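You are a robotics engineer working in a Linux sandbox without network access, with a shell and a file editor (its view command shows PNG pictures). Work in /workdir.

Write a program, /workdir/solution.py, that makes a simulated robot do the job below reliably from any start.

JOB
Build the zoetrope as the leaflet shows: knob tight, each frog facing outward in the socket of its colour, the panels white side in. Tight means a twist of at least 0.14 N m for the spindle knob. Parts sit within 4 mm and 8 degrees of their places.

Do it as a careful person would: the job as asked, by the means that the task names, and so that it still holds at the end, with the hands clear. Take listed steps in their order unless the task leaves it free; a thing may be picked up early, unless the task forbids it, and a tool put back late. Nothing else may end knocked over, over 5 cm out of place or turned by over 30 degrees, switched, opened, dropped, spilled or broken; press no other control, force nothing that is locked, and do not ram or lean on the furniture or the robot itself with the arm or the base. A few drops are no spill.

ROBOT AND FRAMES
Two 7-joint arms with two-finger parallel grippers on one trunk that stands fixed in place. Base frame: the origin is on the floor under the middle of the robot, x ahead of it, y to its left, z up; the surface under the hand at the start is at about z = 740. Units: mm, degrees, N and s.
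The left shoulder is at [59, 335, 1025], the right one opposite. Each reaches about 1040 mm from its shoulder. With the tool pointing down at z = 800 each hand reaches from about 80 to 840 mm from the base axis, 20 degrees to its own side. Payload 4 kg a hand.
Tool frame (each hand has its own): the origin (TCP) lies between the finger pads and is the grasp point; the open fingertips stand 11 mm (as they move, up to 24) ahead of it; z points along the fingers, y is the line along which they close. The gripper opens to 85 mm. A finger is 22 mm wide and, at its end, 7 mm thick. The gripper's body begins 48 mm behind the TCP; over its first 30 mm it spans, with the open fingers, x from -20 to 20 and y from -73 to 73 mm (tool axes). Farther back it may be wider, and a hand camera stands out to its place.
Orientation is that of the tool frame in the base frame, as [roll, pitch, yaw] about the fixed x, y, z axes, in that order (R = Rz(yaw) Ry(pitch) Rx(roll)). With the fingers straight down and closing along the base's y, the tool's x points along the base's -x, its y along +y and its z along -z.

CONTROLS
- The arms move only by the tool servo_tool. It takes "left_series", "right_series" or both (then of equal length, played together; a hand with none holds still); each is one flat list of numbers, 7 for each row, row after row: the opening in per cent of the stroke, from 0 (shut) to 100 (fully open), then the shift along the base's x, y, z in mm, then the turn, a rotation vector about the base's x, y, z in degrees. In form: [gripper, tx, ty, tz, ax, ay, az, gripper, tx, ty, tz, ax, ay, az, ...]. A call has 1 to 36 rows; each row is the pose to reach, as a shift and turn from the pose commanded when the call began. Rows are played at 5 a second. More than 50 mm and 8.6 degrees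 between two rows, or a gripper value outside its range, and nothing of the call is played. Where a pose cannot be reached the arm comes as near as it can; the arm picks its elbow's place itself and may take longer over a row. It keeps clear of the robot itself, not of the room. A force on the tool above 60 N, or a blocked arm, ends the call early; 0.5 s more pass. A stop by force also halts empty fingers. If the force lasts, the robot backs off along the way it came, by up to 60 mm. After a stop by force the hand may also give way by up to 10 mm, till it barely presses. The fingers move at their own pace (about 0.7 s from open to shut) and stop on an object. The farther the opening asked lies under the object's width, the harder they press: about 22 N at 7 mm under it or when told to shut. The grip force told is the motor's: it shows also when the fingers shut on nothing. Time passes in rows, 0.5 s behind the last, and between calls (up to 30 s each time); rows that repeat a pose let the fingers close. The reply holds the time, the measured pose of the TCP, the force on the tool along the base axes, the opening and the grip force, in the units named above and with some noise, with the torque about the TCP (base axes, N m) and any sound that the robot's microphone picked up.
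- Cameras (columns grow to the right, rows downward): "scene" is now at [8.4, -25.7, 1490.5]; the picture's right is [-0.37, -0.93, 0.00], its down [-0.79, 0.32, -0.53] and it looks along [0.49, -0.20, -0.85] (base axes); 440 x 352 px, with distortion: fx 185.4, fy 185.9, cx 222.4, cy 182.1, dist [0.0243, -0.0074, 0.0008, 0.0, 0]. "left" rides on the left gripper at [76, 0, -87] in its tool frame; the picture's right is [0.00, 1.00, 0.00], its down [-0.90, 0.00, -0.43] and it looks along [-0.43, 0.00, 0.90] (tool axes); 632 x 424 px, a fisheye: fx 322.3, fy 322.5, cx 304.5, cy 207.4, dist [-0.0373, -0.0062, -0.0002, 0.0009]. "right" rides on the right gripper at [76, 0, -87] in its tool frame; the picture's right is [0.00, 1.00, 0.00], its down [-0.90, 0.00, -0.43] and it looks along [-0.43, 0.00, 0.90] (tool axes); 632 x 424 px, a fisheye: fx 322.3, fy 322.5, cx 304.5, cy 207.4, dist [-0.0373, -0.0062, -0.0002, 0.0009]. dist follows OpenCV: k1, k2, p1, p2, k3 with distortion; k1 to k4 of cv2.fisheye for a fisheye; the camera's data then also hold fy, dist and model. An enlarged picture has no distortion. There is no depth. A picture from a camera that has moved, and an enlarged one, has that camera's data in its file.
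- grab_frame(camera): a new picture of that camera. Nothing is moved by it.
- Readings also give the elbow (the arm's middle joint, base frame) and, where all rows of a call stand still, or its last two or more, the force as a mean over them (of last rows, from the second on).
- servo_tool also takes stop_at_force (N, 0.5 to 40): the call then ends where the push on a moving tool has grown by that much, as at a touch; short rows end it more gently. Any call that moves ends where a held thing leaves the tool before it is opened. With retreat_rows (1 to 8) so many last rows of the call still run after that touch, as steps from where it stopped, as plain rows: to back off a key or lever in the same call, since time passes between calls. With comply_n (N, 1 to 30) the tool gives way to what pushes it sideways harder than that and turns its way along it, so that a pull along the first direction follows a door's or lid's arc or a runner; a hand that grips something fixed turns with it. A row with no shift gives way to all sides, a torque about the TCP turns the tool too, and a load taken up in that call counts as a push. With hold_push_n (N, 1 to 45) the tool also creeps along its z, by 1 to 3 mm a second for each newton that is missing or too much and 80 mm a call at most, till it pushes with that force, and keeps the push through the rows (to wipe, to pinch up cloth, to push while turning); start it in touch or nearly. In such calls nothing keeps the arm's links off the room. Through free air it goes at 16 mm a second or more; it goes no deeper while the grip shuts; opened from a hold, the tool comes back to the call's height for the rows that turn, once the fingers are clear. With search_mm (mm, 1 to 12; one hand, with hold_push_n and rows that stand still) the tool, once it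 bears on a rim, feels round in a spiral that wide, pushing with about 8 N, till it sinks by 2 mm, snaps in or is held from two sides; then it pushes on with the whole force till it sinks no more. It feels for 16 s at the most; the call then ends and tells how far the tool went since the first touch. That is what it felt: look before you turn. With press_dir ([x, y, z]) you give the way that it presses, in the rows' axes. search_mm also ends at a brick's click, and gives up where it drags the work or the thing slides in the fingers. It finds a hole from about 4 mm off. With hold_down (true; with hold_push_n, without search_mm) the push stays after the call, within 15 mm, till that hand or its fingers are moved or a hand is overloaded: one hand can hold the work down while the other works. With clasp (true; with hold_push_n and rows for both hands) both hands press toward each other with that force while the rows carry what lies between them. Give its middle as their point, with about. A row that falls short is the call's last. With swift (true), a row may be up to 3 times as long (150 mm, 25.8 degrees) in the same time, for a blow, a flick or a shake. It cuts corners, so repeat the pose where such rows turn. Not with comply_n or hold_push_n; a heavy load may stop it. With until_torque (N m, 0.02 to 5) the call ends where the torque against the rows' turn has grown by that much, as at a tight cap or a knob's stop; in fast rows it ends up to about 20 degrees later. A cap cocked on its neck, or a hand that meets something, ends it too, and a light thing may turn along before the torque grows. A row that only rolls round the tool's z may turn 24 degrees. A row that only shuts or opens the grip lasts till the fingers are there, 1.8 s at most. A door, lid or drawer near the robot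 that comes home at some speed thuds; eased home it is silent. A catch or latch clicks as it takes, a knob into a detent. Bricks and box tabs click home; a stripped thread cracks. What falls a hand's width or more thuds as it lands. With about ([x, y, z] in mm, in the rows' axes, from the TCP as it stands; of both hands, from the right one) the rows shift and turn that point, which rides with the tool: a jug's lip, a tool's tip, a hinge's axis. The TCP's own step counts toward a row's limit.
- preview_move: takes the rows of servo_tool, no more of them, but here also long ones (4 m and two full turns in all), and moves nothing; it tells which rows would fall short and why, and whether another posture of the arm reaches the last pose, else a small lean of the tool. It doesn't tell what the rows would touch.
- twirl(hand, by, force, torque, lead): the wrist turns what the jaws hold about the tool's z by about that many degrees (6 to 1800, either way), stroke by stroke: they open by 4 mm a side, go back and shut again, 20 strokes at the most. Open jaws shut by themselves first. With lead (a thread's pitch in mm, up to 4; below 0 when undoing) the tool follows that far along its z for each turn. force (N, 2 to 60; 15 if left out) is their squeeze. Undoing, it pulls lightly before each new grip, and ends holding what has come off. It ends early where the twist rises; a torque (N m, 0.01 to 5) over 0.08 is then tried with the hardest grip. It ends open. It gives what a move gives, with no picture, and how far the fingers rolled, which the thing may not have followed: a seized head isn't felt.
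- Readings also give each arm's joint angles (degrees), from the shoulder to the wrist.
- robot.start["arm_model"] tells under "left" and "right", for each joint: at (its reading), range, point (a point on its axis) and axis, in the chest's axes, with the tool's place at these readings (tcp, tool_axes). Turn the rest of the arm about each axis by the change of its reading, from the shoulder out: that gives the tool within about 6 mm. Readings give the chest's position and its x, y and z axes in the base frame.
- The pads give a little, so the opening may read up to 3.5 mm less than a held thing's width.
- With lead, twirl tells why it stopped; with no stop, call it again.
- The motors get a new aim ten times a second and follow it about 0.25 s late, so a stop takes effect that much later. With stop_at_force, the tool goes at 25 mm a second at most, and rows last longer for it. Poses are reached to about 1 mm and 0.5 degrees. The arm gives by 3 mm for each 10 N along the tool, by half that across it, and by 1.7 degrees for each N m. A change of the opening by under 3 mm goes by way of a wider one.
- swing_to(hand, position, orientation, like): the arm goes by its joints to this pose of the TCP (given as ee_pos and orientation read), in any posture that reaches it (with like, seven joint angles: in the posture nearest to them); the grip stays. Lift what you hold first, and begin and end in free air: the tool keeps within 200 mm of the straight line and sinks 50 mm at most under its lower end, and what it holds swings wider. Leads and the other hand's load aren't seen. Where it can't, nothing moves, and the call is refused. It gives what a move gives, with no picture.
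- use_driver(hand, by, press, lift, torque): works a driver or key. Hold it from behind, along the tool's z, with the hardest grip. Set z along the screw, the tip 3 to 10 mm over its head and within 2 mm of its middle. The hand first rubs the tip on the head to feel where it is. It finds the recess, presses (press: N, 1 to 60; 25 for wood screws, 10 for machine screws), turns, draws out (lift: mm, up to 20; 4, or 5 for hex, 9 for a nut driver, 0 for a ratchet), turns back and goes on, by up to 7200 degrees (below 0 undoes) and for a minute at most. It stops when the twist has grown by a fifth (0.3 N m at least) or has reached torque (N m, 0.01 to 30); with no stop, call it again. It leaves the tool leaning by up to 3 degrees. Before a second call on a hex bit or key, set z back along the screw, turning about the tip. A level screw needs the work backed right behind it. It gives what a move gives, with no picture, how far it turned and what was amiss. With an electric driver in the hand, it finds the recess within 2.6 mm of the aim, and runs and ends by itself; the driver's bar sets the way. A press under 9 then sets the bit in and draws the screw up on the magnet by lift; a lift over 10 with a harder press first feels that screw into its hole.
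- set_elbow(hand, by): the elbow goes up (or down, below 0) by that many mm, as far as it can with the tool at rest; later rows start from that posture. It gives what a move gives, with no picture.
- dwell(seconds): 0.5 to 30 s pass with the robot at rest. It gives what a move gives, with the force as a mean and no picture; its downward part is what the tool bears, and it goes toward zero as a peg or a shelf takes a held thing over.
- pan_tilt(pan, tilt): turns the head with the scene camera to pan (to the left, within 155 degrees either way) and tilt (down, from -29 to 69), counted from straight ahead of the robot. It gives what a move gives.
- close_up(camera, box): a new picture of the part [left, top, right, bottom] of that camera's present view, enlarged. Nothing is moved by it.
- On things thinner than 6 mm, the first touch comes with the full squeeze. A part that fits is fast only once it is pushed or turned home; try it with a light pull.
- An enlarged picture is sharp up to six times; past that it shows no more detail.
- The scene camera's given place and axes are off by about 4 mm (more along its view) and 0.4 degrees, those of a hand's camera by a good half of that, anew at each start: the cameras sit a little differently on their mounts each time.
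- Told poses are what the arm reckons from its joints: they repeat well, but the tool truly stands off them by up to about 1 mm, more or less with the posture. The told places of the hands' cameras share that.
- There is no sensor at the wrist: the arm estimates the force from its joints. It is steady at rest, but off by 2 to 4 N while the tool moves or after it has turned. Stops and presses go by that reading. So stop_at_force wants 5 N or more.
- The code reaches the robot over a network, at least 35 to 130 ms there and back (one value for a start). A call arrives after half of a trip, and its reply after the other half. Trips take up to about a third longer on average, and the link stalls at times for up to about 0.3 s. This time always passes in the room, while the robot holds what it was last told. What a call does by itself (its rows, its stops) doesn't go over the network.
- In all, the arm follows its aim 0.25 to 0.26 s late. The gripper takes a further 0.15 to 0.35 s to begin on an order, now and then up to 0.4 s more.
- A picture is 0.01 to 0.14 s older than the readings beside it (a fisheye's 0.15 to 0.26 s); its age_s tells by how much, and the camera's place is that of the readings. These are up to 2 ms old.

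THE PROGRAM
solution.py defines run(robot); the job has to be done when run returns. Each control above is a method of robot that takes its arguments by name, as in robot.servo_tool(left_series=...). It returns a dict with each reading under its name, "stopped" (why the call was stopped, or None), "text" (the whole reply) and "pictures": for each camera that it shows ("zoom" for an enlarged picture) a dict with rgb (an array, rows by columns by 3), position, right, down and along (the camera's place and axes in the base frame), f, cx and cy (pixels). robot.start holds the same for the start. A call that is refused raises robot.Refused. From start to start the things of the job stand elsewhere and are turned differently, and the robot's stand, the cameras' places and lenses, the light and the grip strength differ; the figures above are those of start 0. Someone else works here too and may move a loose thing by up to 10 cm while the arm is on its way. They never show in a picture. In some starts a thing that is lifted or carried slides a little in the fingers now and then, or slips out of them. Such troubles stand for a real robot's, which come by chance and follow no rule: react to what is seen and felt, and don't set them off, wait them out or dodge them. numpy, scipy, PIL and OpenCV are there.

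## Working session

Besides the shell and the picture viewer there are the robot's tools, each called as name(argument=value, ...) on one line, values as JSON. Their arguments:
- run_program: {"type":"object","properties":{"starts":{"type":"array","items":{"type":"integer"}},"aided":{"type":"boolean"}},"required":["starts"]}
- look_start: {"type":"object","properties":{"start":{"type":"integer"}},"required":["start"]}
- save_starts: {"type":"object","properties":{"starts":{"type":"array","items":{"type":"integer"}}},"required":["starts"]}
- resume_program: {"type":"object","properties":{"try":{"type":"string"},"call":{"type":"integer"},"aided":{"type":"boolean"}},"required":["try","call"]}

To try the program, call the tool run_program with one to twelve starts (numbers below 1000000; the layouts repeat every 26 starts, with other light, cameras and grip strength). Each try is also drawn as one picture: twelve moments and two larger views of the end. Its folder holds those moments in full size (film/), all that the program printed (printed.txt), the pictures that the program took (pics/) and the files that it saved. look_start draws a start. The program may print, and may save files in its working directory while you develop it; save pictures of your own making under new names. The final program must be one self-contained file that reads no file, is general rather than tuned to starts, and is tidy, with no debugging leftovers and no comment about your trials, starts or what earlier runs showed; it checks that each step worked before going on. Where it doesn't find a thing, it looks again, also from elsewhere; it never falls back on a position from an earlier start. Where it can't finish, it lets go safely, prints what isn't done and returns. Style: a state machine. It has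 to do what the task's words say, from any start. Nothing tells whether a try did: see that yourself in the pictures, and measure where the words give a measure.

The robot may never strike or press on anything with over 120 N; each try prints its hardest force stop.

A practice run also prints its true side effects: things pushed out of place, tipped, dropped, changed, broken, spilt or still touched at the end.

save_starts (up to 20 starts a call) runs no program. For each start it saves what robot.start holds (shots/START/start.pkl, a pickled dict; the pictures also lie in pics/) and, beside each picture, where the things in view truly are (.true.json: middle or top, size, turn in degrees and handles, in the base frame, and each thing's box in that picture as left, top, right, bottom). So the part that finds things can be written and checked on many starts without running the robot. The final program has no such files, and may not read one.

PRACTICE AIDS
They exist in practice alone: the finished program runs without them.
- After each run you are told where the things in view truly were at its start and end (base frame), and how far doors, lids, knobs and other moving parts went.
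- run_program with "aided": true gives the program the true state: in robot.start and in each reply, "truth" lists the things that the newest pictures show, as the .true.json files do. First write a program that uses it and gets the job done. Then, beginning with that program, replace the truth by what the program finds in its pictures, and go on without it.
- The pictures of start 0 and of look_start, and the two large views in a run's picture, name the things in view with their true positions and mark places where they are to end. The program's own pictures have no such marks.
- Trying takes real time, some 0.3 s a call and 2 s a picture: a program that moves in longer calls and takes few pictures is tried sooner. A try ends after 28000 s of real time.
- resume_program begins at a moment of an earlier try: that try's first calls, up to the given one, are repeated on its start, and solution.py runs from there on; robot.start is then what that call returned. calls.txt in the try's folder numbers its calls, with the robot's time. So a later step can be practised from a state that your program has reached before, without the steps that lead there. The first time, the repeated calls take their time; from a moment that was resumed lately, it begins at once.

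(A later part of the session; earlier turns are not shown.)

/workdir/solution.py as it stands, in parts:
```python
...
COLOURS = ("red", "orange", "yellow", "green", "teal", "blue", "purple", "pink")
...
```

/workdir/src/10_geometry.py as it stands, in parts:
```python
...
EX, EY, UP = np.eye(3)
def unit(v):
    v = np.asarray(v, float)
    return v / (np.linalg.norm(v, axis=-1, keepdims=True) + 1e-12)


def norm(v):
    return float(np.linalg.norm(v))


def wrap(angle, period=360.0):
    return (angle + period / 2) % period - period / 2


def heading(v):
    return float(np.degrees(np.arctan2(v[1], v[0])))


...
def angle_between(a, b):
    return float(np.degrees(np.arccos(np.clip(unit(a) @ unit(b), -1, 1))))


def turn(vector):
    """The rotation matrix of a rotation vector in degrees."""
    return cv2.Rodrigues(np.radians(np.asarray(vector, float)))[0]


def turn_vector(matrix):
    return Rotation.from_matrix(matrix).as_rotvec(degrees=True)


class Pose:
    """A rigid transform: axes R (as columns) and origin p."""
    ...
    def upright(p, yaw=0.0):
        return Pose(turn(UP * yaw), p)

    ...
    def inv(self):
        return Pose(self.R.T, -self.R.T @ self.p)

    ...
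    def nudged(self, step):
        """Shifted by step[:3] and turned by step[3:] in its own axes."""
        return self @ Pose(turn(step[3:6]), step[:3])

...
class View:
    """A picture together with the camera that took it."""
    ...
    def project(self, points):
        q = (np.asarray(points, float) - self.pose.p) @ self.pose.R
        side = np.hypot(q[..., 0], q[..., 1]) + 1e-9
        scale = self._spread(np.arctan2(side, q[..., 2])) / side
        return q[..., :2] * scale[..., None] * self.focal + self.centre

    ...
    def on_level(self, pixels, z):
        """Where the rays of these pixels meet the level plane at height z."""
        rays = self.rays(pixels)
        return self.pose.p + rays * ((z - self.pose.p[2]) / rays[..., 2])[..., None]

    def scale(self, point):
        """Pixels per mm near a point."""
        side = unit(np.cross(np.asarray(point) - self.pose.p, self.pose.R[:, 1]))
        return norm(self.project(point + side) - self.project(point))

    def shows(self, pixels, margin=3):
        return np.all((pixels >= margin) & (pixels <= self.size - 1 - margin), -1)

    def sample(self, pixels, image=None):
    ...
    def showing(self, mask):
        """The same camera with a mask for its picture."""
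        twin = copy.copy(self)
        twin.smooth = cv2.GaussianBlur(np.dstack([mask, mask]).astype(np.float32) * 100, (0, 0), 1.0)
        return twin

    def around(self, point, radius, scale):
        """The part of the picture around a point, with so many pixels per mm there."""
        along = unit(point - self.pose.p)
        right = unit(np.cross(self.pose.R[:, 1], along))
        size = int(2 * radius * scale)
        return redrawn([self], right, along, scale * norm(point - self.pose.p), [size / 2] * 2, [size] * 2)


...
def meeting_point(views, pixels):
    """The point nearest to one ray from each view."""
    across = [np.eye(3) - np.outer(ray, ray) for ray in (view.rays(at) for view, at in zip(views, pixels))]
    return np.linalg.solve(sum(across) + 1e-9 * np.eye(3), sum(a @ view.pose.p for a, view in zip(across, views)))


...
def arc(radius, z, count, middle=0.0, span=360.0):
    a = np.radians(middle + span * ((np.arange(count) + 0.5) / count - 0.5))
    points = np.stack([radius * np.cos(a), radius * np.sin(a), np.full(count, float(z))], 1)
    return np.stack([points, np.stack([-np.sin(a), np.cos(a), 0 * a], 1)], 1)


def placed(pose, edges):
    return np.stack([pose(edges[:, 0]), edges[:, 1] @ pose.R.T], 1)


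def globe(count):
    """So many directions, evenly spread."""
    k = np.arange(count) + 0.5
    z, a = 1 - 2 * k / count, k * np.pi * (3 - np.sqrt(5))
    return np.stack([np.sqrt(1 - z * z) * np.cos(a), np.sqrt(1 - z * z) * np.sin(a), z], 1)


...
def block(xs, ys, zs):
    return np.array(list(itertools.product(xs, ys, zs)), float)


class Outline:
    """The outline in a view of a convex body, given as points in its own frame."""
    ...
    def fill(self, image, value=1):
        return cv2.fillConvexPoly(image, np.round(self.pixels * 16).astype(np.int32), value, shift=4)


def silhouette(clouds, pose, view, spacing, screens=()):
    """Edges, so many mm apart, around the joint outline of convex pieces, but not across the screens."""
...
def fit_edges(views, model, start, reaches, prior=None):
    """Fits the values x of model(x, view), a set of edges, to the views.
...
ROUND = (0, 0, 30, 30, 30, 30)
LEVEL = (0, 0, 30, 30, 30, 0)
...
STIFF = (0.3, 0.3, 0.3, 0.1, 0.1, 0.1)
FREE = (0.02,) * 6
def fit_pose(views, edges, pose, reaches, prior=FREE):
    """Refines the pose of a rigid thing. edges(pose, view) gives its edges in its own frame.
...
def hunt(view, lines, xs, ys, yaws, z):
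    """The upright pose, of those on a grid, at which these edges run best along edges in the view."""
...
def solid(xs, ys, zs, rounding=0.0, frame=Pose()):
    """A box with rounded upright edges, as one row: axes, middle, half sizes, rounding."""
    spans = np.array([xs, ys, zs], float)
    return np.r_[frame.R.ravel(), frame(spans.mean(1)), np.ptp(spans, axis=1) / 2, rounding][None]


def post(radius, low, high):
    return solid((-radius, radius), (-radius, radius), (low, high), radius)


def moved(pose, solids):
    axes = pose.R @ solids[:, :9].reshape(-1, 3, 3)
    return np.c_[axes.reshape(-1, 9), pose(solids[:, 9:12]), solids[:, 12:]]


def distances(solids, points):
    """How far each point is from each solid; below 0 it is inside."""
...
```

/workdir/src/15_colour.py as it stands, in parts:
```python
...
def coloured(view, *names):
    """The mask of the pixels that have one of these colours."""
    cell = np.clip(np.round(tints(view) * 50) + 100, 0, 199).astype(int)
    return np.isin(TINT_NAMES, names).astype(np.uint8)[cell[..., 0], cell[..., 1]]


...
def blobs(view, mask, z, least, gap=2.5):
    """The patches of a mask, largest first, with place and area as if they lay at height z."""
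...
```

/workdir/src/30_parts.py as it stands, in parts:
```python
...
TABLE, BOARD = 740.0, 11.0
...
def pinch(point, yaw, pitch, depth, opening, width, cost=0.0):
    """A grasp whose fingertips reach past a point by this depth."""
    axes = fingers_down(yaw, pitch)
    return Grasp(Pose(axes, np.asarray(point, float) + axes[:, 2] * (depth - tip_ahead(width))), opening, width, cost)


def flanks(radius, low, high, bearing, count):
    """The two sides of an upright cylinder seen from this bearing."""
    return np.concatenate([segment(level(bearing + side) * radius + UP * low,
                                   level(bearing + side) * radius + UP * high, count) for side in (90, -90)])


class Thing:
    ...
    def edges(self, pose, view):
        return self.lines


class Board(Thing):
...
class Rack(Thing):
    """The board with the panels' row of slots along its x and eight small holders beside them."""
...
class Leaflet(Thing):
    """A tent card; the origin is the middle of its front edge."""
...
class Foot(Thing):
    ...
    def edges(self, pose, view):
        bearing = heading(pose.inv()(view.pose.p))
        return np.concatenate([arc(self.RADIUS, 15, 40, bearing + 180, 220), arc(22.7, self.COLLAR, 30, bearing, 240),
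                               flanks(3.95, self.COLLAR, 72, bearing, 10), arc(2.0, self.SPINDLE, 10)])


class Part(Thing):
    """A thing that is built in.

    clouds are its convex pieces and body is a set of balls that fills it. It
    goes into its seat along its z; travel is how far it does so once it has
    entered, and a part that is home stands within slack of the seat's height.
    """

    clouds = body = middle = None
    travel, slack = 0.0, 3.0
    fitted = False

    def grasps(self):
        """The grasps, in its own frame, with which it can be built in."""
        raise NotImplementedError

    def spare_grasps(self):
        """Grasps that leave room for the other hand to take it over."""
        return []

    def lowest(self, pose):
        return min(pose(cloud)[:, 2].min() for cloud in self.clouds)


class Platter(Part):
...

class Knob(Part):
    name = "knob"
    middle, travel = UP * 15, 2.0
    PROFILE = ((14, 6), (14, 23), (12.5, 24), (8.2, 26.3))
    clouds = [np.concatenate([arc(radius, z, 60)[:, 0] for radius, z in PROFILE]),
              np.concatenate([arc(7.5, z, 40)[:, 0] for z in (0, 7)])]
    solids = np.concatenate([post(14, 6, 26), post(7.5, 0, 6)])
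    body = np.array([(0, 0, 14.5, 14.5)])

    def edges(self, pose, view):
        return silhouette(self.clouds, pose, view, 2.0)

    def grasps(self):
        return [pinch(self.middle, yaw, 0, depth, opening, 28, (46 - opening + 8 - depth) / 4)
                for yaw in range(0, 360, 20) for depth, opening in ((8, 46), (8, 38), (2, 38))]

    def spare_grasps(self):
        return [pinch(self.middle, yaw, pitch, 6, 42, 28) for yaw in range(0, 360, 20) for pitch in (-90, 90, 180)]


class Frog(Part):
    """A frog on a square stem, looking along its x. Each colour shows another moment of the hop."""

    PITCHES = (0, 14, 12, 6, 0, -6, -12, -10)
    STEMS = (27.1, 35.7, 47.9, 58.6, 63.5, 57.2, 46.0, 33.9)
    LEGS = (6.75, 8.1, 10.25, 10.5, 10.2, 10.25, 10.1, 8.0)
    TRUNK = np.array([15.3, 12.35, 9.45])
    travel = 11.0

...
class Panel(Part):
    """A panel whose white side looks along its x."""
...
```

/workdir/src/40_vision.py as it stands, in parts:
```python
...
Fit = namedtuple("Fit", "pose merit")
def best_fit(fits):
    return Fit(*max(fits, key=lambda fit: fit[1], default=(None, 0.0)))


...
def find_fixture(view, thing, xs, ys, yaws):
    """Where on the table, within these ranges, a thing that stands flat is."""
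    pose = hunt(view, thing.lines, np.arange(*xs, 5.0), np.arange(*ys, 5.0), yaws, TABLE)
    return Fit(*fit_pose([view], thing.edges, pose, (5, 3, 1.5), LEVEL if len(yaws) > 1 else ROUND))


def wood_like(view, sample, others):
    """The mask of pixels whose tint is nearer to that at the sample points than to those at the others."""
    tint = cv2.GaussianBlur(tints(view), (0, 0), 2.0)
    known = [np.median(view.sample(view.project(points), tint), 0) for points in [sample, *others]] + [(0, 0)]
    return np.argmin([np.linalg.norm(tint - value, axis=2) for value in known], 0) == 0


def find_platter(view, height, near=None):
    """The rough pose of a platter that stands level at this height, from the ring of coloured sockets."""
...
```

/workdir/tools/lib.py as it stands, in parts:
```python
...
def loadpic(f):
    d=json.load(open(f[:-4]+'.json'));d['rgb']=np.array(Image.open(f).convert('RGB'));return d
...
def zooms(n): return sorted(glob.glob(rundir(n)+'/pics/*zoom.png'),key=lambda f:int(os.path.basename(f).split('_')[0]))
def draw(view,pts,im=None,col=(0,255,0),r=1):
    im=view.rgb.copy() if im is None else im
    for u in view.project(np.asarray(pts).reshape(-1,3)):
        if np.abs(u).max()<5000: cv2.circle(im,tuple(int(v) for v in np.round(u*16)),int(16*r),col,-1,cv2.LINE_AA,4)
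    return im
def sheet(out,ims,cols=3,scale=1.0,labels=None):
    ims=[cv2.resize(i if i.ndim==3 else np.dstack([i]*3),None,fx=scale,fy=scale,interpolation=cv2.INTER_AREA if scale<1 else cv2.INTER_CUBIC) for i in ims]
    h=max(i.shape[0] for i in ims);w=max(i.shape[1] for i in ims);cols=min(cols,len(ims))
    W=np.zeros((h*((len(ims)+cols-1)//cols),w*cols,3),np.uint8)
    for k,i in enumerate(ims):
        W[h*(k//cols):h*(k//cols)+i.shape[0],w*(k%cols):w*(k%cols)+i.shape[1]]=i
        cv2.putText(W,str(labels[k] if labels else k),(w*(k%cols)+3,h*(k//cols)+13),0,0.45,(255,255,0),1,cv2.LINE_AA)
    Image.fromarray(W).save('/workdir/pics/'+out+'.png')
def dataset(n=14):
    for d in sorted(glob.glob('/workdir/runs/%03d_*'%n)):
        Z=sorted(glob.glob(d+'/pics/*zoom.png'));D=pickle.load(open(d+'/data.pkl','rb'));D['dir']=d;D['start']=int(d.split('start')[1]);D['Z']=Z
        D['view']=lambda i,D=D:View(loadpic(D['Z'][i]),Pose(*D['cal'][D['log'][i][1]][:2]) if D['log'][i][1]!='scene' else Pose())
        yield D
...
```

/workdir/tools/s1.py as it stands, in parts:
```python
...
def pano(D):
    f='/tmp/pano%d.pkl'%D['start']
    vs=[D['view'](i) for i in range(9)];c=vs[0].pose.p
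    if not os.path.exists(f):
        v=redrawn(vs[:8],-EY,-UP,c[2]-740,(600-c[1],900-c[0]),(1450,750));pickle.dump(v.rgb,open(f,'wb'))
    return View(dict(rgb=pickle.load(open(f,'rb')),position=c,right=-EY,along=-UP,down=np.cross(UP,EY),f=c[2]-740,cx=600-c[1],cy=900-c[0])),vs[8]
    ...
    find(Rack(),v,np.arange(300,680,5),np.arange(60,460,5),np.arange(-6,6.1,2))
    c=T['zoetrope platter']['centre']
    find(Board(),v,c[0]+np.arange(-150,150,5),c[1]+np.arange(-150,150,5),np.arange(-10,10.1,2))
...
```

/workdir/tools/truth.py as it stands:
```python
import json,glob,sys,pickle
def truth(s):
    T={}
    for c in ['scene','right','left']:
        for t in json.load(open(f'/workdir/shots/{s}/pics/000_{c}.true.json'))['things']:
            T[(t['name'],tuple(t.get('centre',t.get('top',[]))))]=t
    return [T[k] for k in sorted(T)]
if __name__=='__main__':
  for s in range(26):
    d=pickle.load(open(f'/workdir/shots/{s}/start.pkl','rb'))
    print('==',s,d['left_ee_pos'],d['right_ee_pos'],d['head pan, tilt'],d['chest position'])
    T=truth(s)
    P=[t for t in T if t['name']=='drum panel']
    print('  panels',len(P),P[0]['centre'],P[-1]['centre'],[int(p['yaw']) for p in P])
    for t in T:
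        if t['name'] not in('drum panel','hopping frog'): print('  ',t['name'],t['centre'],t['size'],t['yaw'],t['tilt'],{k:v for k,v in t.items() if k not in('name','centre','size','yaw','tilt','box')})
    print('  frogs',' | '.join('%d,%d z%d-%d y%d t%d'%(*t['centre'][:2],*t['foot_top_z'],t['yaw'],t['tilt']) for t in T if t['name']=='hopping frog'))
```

```bash
cd /workdir && cat >> src/40_vision.py <<'E'


KNOB_TINTS = ("brass", "yellow", "orange")
KNOB_TURNS = [np.eye(3), turn(EX * 180)] + [turn(UP * yaw) @ turn(EX * 90) for yaw in range(0, 360, 30)]


def find_knob(views, knob, point, ground=None):
    """The pose of the knob seen near a point. With one view only, it is taken to rest on the ground."""
    views = [view.around(point, 45, float(np.clip(view.scale(point), 2.0, 4.0))) for view in views]
    rim = arc(15, 0, 40)
    centres = []
    for view in views:
        facing = Pose(view.pose.R, view.pose.p + norm(point - view.pose.p) * view.pose.R[:, 2])
        x, y, z = facing.p
        found = hunt(view, placed(Pose(facing.R), rim), x + np.arange(-25, 25), y + np.arange(-25, 25), [0], z)
        centres.append(view.project(found.p))
    middle = meeting_point(views, centres) if ground is None else views[0].on_level(centres[0], ground + 15)

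    def fitted(axes, prior):
        pose, share = fit_pose(views, knob.edges, Pose(axes, middle - axes @ knob.middle), (3, 2, 1), prior)
        inside = pose(knob.middle + 10 * globe(60))
        brass = np.mean([view.sample(view.project(inside), coloured(view, *KNOB_TINTS)) for view in views])
        return Fit(pose, share * min(1.0, 3 * brass))

    standing = fitted(KNOB_TURNS[0], (0, 0, 0.1, 30, 30, 30) if ground is None else ROUND)
    if standing.merit > 0.85:
        return standing
    fallen = best_fit(fitted(axes, (FREE if ground is None else STIFF)[:5] + (30,)) for axes in KNOB_TURNS)
    return fallen if fallen.merit > standing.merit + 0.1 else standing
E
cat > src/45_scene.py <<'E'
# --------------------------------------------------------------------------
# What is known of the table
# --------------------------------------------------------------------------

class Scene:
    """All things on the table, with the poses at which they were last seen."""

    def __init__(self):
        self.foot, self.rack, self.leaflet, self.board = Foot(), Rack(), Leaflet(), Board()
        self.platter, self.knob = Platter(), Knob()
        self.frogs = [Frog(station) for station in range(8)]
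        self.panels = [Panel(number) for number in range(8)]
        self.parts = [self.platter, self.knob] + self.frogs + self.panels

    def solids(self, *left_out):
        things = [self.foot, self.rack, self.leaflet, self.board] + self.parts
        return np.concatenate([solid((100, 1500), (-1500, 1500), (TABLE - 100, TABLE))] + [
            moved(thing.pose, thing.solids) for thing in things if thing.pose and thing not in left_out])

    def ground(self, point):
        """The height of the table, the board or the platter under a point."""
        heights = [TABLE]
        for thing, top in ((self.rack, BOARD), (self.board, BOARD), (self.platter, Platter.FLOOR)):
            if thing.pose and distances(thing.solids[:1], thing.pose.inv()([point]) * (1, 1, 0) + UP)[0, 0] < 0:
                heights.append(thing.pose.p[2] + top)
        return max(heights)

    def spot_board(self, view):
        """The platter's board is of the same wood as the rack's."""
        wood = wood_like(view, self.rack.pose(block(range(-140, 141, 10), (-140, -205), [BOARD])),
                         [self.foot.pose(arc(130, 0, 60)[:, 0])])
        x, y, _ = self.platter.pose.p
        self.board.pose, _ = find_fixture(view.showing(wood), self.board, (x - 160, x + 160), (y - 150, y + 150),
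                                          np.arange(-10, 11, 2))

    def patches(self, view, part):
        """Places in a view that have the colour of a frog or the knob and are nothing else that is known."""
        mask = coloured(view, *(KNOB_TINTS[:2] if part is self.knob else part.tints))
        known = [(self.leaflet, Leaflet.FACE(block((-155, 155), np.linspace(-215, 215, 9), [0]))),
                 (self.foot, np.concatenate([arc(26, z, 16)[:, 0] for z in (20, Foot.COLLAR)]))]
        for socket in Platter.SOCKETS:
            known.append((self.platter, socket(block((-13, 13), (-13, 13), (0, 12)))))
        for other in (self.knob, self.frogs[COLOURS.index("yellow")]):
            known += [(other, cloud) for cloud in other.clouds if other is not part and other.merit > 0.6]
        for thing, cloud in known:
            if thing.pose and (view.pose.inv()(thing.pose(cloud))[:, 2] > 20).all():
                Outline(cloud, thing.pose, view).fill(mask, 0)
        return [blob.place for blob in blobs(view, mask, TABLE + 28, 60, 4.0)
                if blob.area < 1800 and self.on_table(blob.place)]

    def on_table(self, point):
        x, y, _ = self.rack.pose.inv()(point)
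        return -240 < x < 420 and -1150 < y < 190

    def spot(self, view, part):
        """Looks for a frog or the knob anywhere in a view."""
        finder = find_knob if part is self.knob else find_frog
        return best_fit(finder([view], part, place, self.ground(place)) for place in self.patches(view, part)[:4])
E
python3 - <<'E'
p='/workdir/src/30_parts.py';s=open(p).read()
s=s.replace('''    fitted = False
''','''    fitted = False
    merit = 0.0
''');open(p,'w').write(s)
E
cd tools; cat > s3.py <<'E'
from s1 import *
ims=[]
for D in dataset():
    t0=time.time();v,lv=pano(D);im=v.rgb.copy();S=Scene();T={t['name']:t for t in D['truth']};out=[]
    S.foot.pose,a=find_fixture(v,S.foot,(250,750),(-450,200),[0])
    S.rack.pose,b=find_fixture(v,S.rack,(300,680),(60,460),np.arange(-6,6.1,2))
    S.leaflet.pose,c=find_fixture(lv,S.leaflet,(500,850),(-400,100),np.arange(-15,15.1,2.5))
    p,d=find_platter(v,751);S.platter.pose,e=fit_pose([v],S.platter.edges,p,(3,2,1.5),LEVEL)
    S.spot_board(v);t1=time.time()
    for f in S.frogs+[S.knob]:
        f.pose,f.merit=S.spot(v,f);out.append('%.2f%s'%(f.merit,'L' if f.pose and f.pose.tilt>10 else ' '))
    for th in [S.board,S.platter,S.knob]+S.frogs:
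        if th.pose: draw(v,th.pose(th.edges(th.pose,v)[:,0]),im,r=1.5)
    t=T['zoetrope platter']
    print(D['start'],'%.0f+%.0fs'%(t1-t0,time.time()-t1),np.array([a,b,c,d,e]),'%.1f'%wrap(S.platter.pose.yaw-t['yaw']+90),t['tilt'],*out)
    ims.append(im[50:680,100:]);pickle.dump({th.name:(th.pose.R,th.pose.p) for th in [S.foot,S.rack,S.leaflet,S.board]+S.parts if th.pose},open('/tmp/scene%d.pkl'%D['start'],'wb'))
sheet('a',ims,3,.48)
E
python3 s3.py
```

```text
27 7+6s [0.85 0.66 1.   0.64 0.37] -0.1 0 0.91  0.91  0.83  0.87  0.91L 0.00  0.90  0.83  0.59L
30 7+7s [0.72 0.64 1.   0.65 0.31] 2.4 0 0.86  0.78  0.92  0.90  0.76  0.92  0.94  0.91L 0.65L
31 9+10s [0.54 0.57 0.53 0.92 0.48] 0.2 0 0.88L 0.81  0.91  0.78  0.83  0.80  0.79  0.84  0.66L
36 7+9s [0.88 0.59 0.94 0.85 0.34] 0.3 0 0.88  0.67  0.93  0.68  0.78L 0.77L 0.85  0.94  0.38 
38 7+9s [0.67 0.6  0.98 0.95 0.77] -0.0 0 0.00  0.86  0.90  0.86  0.90  0.84  0.88  0.93  0.54 
40 8+5s [0.87 0.61 1.   0.77 0.29] 1.5 0 0.82  0.87  0.84  0.87  0.92  0.82  0.81L 0.83  0.64L
41 8+9s [0.82 0.54 0.61 0.87 0.54] -0.2 0 0.86  0.91  0.95  0.73L 0.78L 0.66L 0.91  0.95  0.55L
42 8+7s [0.82 0.55 0.78 0.93 0.77] 0.1 0 0.81  0.74  0.51L 0.88  0.82L 0.82  0.80  0.84  0.42 
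44 10+9s [0.76 0.45 0.5  0.98 0.68] -0.6 0 0.93  0.71  0.91  0.93  0.76L 0.61L 0.88  -0.28L 0.60L
46 10+4s [0.79 0.47 0.59 0.96 0.78] 0.2 0 0.93  0.91  0.94  0.83  0.82  0.85  0.98  0.82  0.65 
49 9+14s [0.84 0.6  1.   0.96 0.75] 0.4 0 0.84  0.97  0.84L 0.84  0.90  0.76L 0.87L 0.79  0.52 
50 10+15s [0.89 0.59 1.   0.89 0.73] 0.2 0 0.88  0.81L 0.93  0.85L 0.88L 0.69L 0.79L 0.87  0.70L
```

View /workdir/pics/a.png

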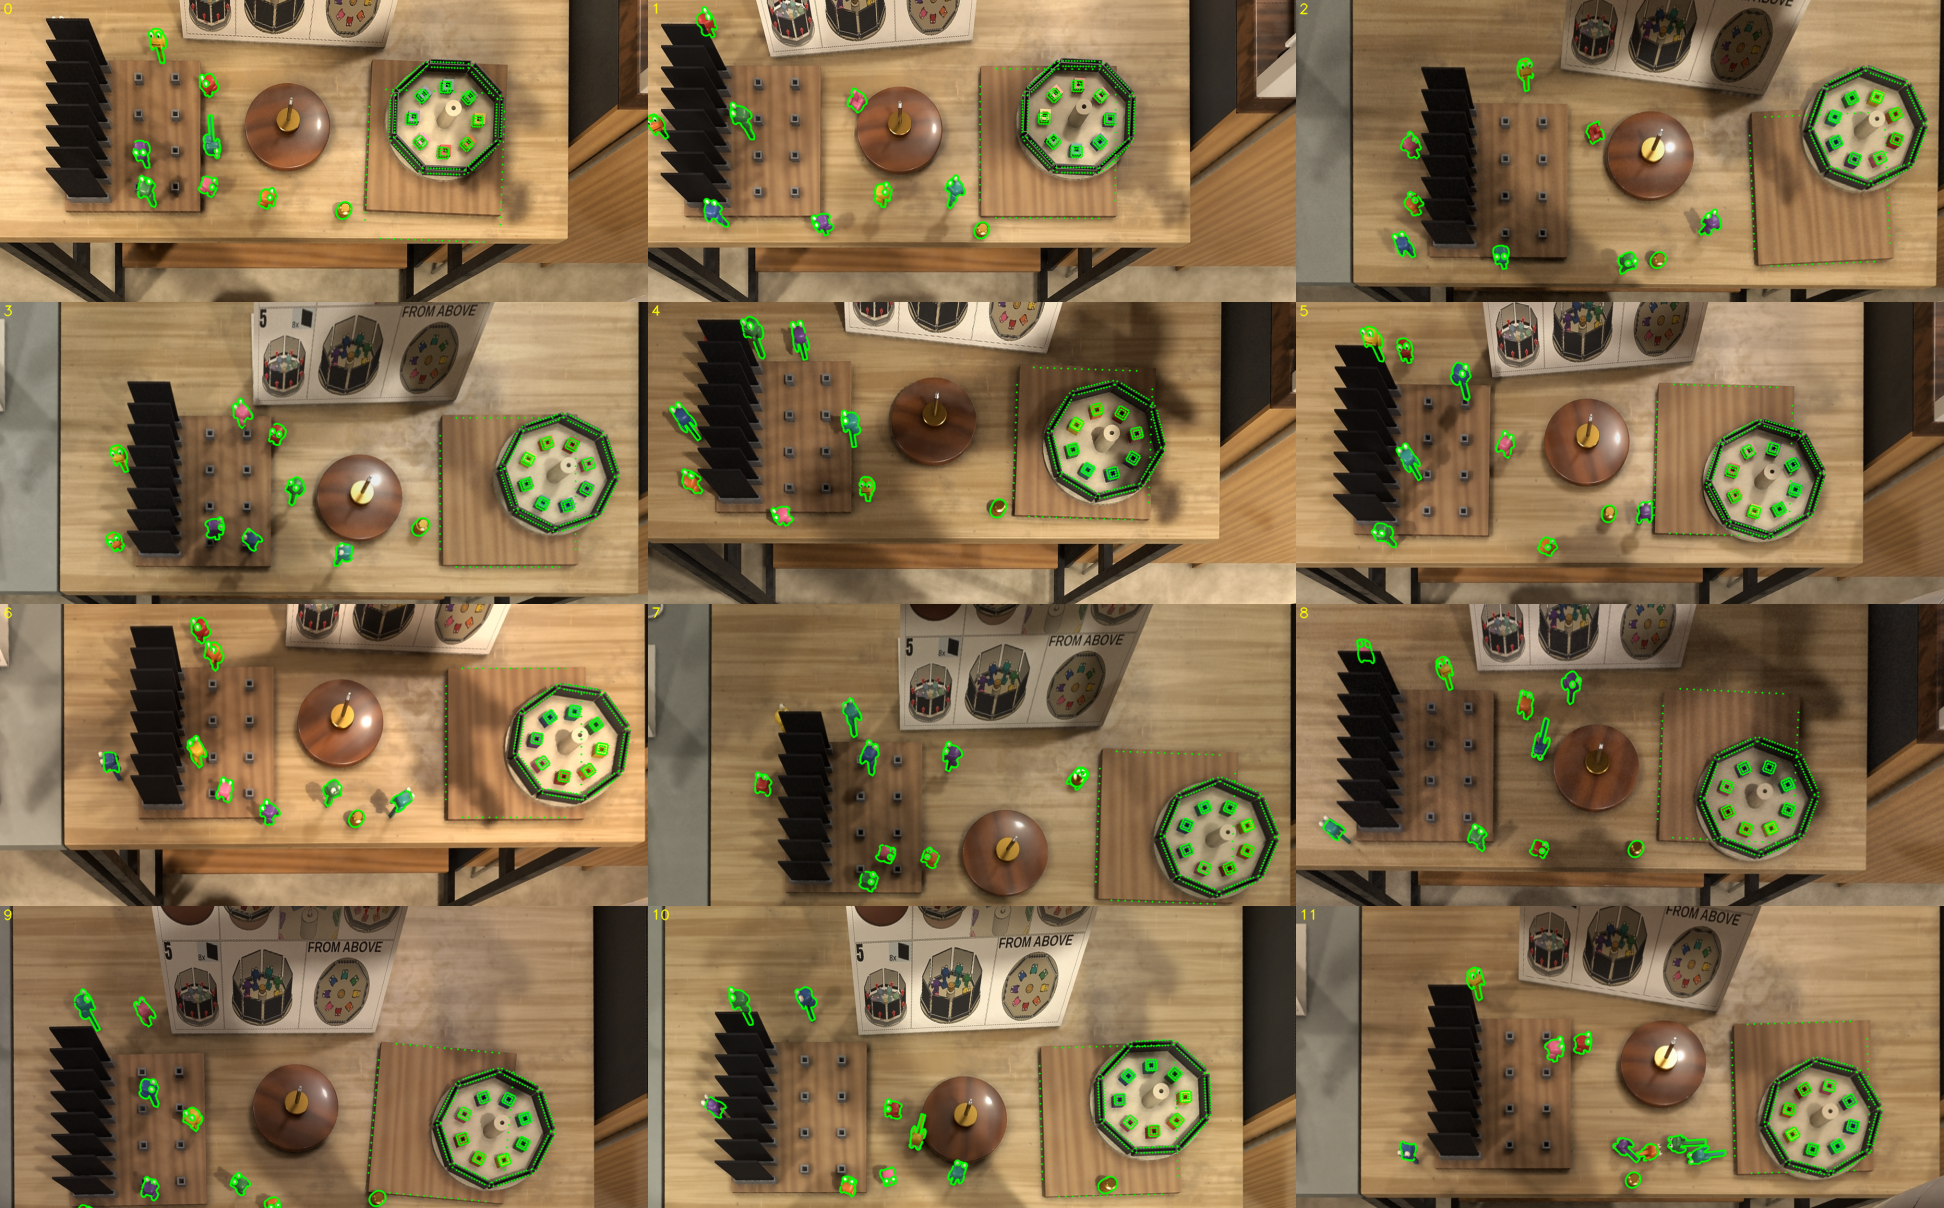

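```bash
cd /workdir/tools; cat > k1.py <<'E'
from s1 import *
ims=[];lb=[];K=Knob()
for D in dataset():
    v,lv=pano(D);sc=pickle.load(open('/tmp/scene%d.pkl'%D['start'],'rb'));c=Pose(*sc['knob'])(K.middle)
    vs=[w for w in (D['view'](i) for i in range(9,len(D['log']))) if w.shows(w.project(c),50)]
    g=751 if D['start']==49 else 740
    for vv in [[v]]+[[w] for w in vs[:2]]:
        p,m=find_knob(vv,K,c,g);w=vv[0].around(p(K.middle),28,3);ims.append(draw(w,p(K.edges(p,w)[:,0]),r=.7));lb.append('%d %.2f %d'%(D['start'],m,p.tilt))
sheet('a',ims,8,labels=lb)
E
python3 k1.py
```

```text
(no output)
```

View /workdir/pics/a.png

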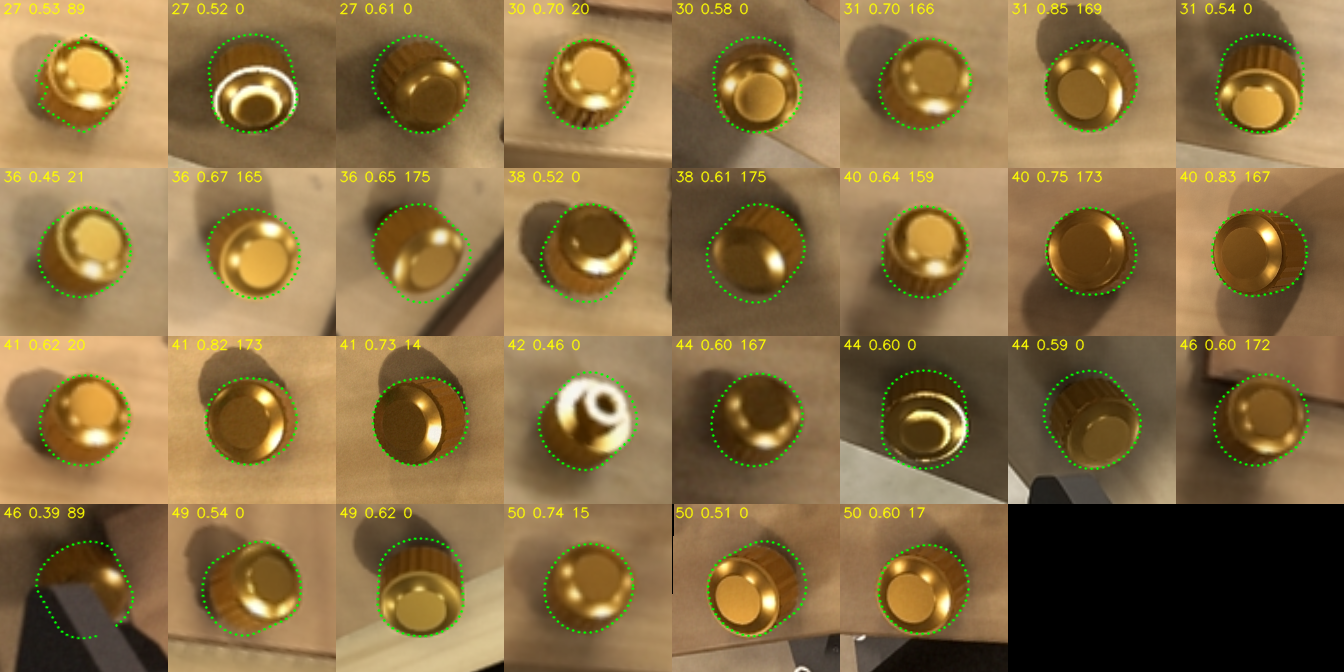

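```bash
cd /workdir/tools; cat > k2.py <<'E'
from lib import *
from truth import truth
for s in range(26):
    T=truth(s);print(s,sorted(set((t['name'][-7:],int(t['tilt']),int(t['yaw']) if 'panel' in t['name'] else 0) for t in T if 'frog' not in t['name'] and (t['tilt']>1 or 'panel' in t['name']))),[ (t['centre'],t['size'],t['tilt']) for t in T if 'knob' in t['name']])
ims=[]
err=Pose(turn([-.07,.03,-.19]),[1.36,.79,-2.92])
for n in (9,10):
    for f in zooms(n): ims.append(View(loadpic(f)).rgb)
print(len(zooms(9)))
sheet('a',ims,6,.4)
E
python3 k2.py
```

```text
0 [('m panel', 0, -90)] []
1 [('m panel', 0, -90)] []
2 [('m panel', 0, -90)] []
3 [('m panel', 0, -90)] []
4 [('m panel', 0, -90)] []
5 [('m panel', 0, -90)] []
6 [('m panel', 0, -90)] []
7 [('m panel', 0, -88)] []
8 [('m panel', 0, -93)] []
9 [('m panel', 0, -90)] []
10 [('m panel', 0, -90)] []
11 [('m panel', 0, -90)] []
12 [('m panel', 0, -90)] []
13 [('m panel', 0, -90)] []
14 [('m panel', 0, -91)] []
15 [('m panel', 0, -90)] []
16 [('m panel', 0, -90)] []
17 [('m panel', 0, -90)] []
18 [('m panel', 0, -90)] []
19 [('m panel', 0, -88)] []
20 [('m panel', 0, -89)] []
21 [('m panel', 0, -90)] []
22 [('m panel', 0, -90)] []
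23 [('m panel', 0, -90)] []
24 [('m panel', 0, -90)] []
25 [('m panel', 0, -90)] []
9
```

View /workdir/pics/a.png

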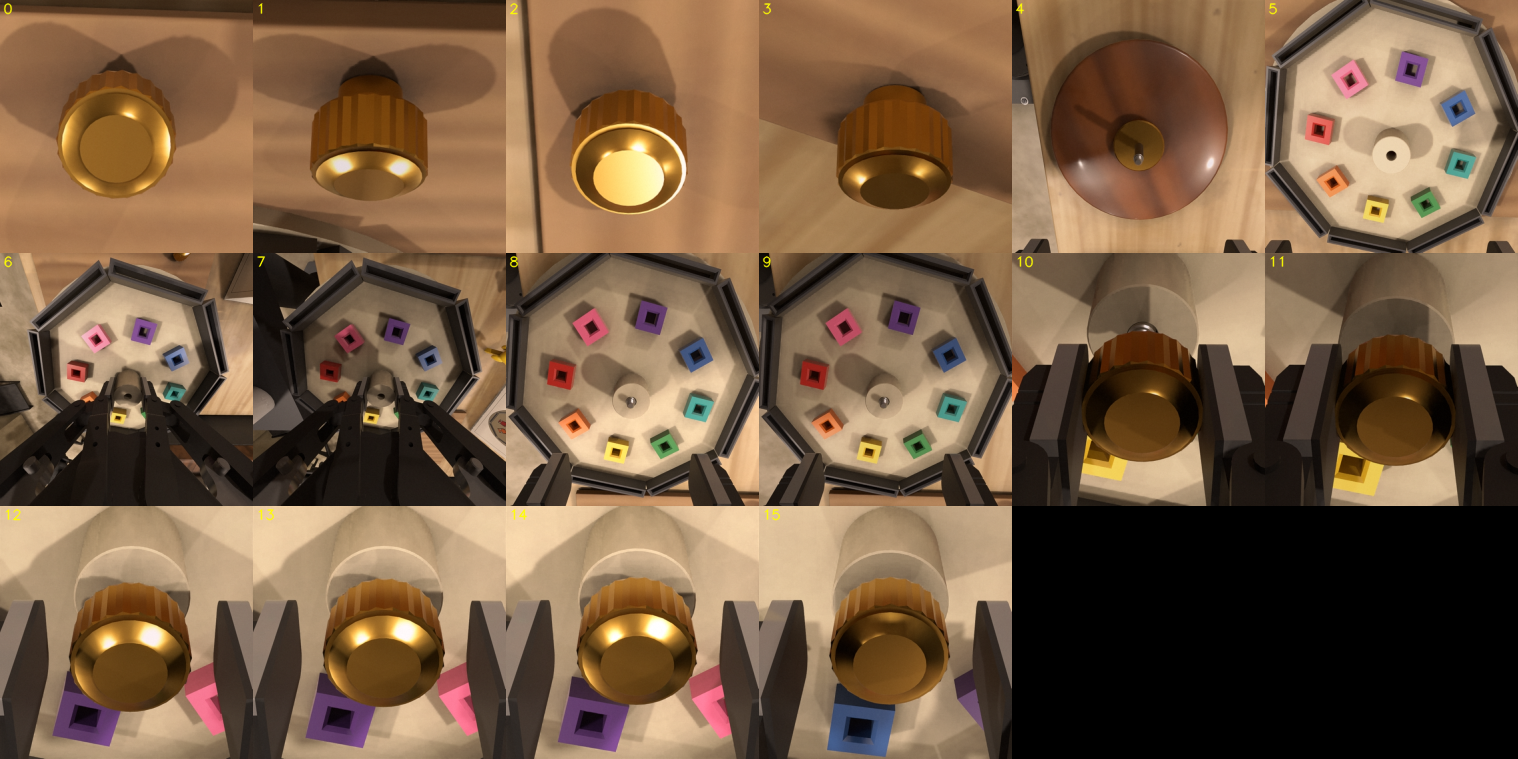

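```bash
cd /workdir/tools; cat > k3.py <<'E'
from lib import *
err=Pose(turn([-.07,.03,-.19]),[1.36,.79,-2.92])
vs=[View(loadpic(f),err) for f in zooms(9)[:4]]
c=meeting_point(vs,[np.array(p)/.4 for p in [(116,148),(116,183),(122,177),(136,186)]]);print(c)
x0=np.array([c[0],c[1],c[2],8.2, 12.5,-2.3, 14,-3.3,-17, 7.5,-26])
def model(x,view):
    v=x0+x;P=Pose(p=v[:3]);b=heading(view.pose.p-P.p);steep=angle_between(view.pose.p-P.p,UP)<42
    E=[arc(v[3],0,30),arc(v[4],v[5],30,b,250),arc(v[6],v[7],20,b,170),arc(v[6],v[8],20,b,170),flanks(v[6],v[8],v[7],b,5)]
    if not steep:E+=[arc(v[9],v[10],10,b,120)]
    return placed(P,np.concatenate(E))
x,sh=fit_edges(vs,model,0*x0,(2,1,.5,.3));print(x0+x,sh)
sheet('a',[draw(v,model(x,v)[:,0],r=1.5)[130:560,100:500] for v in vs],4,.9)
E
python3 k3.py
```

```text
[ 580.95 -392.52  776.75]
[ 581.02 -392.64  777.82    8.2    12.67   -2.45   13.69   -2.5   -16.71    6.56  -26.71] 0.7347826086956522
```

View /workdir/pics/a.png

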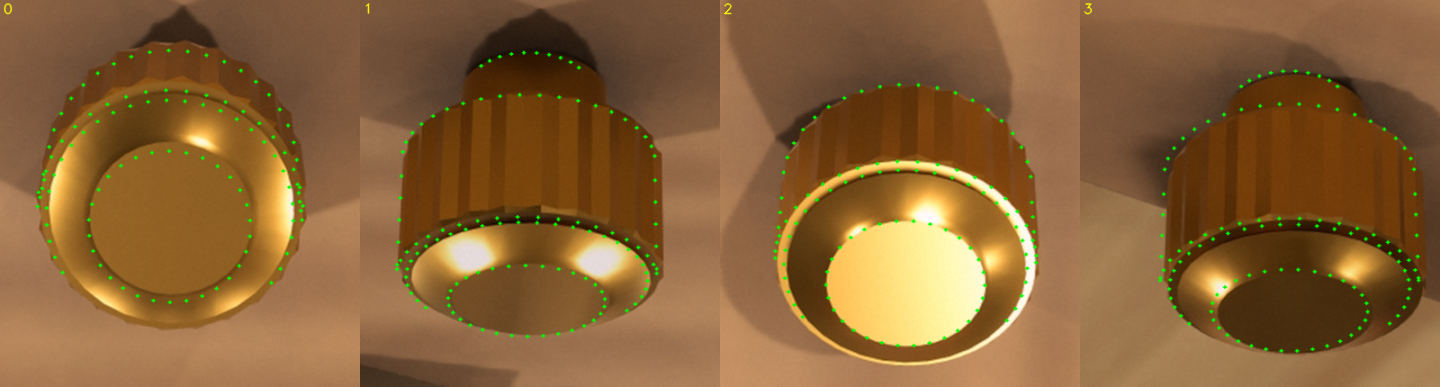

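```bash
cd /workdir && python3 - <<'E'
import re
p='/workdir/src/30_parts.py';s=open(p).read()
a=s.index('class Knob');b=s.index('class Frog')
s=s[:a]+'''class Knob(Part):
    """A knurled nut with a closed cap on top and a neck below."""

    name = "knob"
    middle, travel = UP * 16.5, 2.0
    PROFILE = ((13.7, 9.5), (13.7, 23.3), (8.2, 26.0))
    clouds = [np.concatenate([arc(radius, z, 60)[:, 0] for radius, z in PROFILE]),
              np.concatenate([arc(7.7, z, 40)[:, 0] for z in (0.5, 10)])]
    solids = np.concatenate([post(13.7, 9.5, 26), post(7.7, 0, 10)])
    body = np.array([(0, 0, 16.5, 14), (0, 0, 7, 7.5)])

    def edges(self, pose, view):
        above = unit(pose.inv()(view.pose.p))[2]
        rings = [(8.2, 26), (12.5, 23.8)] if above > 0.3 else [(7.3, 0), (3.8, 0)] if above < -0.3 else []
        return np.concatenate([silhouette(self.clouds, pose, view, 2.0)] + [arc(*ring, 20) for ring in rings])

    def grasps(self):
        return [pinch(self.middle, yaw, 0, depth, opening, 27.8, (45 - opening + 6 - depth) / 4)
                for yaw in range(0, 360, 20) for depth, opening in ((6, 45), (6, 37), (2, 37))]

    def spare_grasps(self):
        return [pinch(UP * z, yaw, pitch, depth, 29, 15.4) for yaw in range(0, 360, 15)
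                for pitch, z, depth in ((180, 0, 7.5), (90, -3.5, 7), (-90, -3.5, 7))]


'''+s[b:]
open(p,'w').write(s)
p='/workdir/src/40_vision.py';s=open(p).read()
s=s.replace("ground + 15)","ground + knob.middle[2])");open(p,'w').write(s)
E
cd tools; python3 k1.py; cp ../pics/a.png ../pics/b.png; cat > p1.py <<'E'
from lib import *
ims=[];lb=[];P=Panel(0);rng=np.random.default_rng(0)
for D in dataset():
    n=len(D['log'])
    for i in (n-4,n-2):
        t=D['log'][i][2];vs=[D['view'](i),D['view'](i+1)];T=Pose.upright(np.array(t['centre'])-[0,0,50],t['yaw']+90)
        p,m=fit_pose(vs,P.edges,T.nudged(np.r_[rng.uniform(-2,2,2),0,0,0,1]),(4,2,1,.6),(0,0,.3,.5,.2,0))
        print(D['start'],'%.2f'%m,(p(UP*95)-T(UP*95)).round(1),turn_vector(T.R.T@p.R).round(1),end='  |  ' if i==n-4 else '\n')
        if D['start'] in(27,41,44): ims+=[draw(v,p(P.edges(p,v)[:,0])) for v in vs]
sheet('a',ims,4,.7)
E
python3 p1.py
```

```text
27 0.74 [-0.4  1.3 -0.3] [ 0.2 -0.6 -0. ]  |  27 0.70 [-0.4  1.3 -0.4] [-0.3  1.3 -0.1]
30 0.61 [0.1 0.7 1.9] [-0.2  0.8  0.4]  |  30 0.84 [-0.7  0.6 -0.7] [ 0.1 -0.3  0.2]
31 0.80 [-0.1  0.2 -0.6] [0.1 0.4 0. ]  |  31 0.72 [ 0.   0.2 -0.3] [-0.7  0.4  0.2]
36 0.41 [ 0.2  0.5 -0.1] [-0.4  0.4  2.3]  |  36 0.79 [-1.   0.7 -0.7] [-0.1  0.6  0.1]
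38 0.77 [-0.4  0.1  0.6] [ 0.2 -0.7  0.2]  |  38 0.74 [-0.3  0.5  0.7] [-0.6  0.5  0. ]
40 0.71 [0.9 0.4 0.4] [-0.1  0.5  0.3]  |  40 0.76 [0.7 0.4 0.1] [-0.4  0.3  0.1]
41 0.78 [-0.8  0.  -0.3] [ 0.  -0.4  0.2]  |  41 0.37 [ 1.2  1.  -3.9] [-0.   0.1  2.9]
42 0.78 [-1.   0.6 -0.6] [0.  0.6 0.1]  |  42 0.74 [-0.7  0.4 -0.2] [-0.6  0.6  0.1]
44 0.78 [ 0.3  0.6 -0.7] [0.1 0.3 0.1]  |  44 0.76 [ 0.3  1.1 -0.3] [-0.2  0.3  0. ]
46 0.75 [-0.2  0.8 -0.7] [ 0.1  0.2 -0. ]  |  46 0.74 [-0.   1.2 -0.3] [-0.7  0.4  0. ]
49 0.75 [-0.5  0.5  0.3] [ 0.2 -0.6  0.1]  |  49 0.74 [-0.8  0.7  0.3] [-0.8  0.5 -0. ]
50 0.81 [-0.   0.2  0.3] [ 0.2 -0.7  0.2]  |  50 0.76 [-0.1  0.2 -0.5] [-0.1  0.6  0.2]
```

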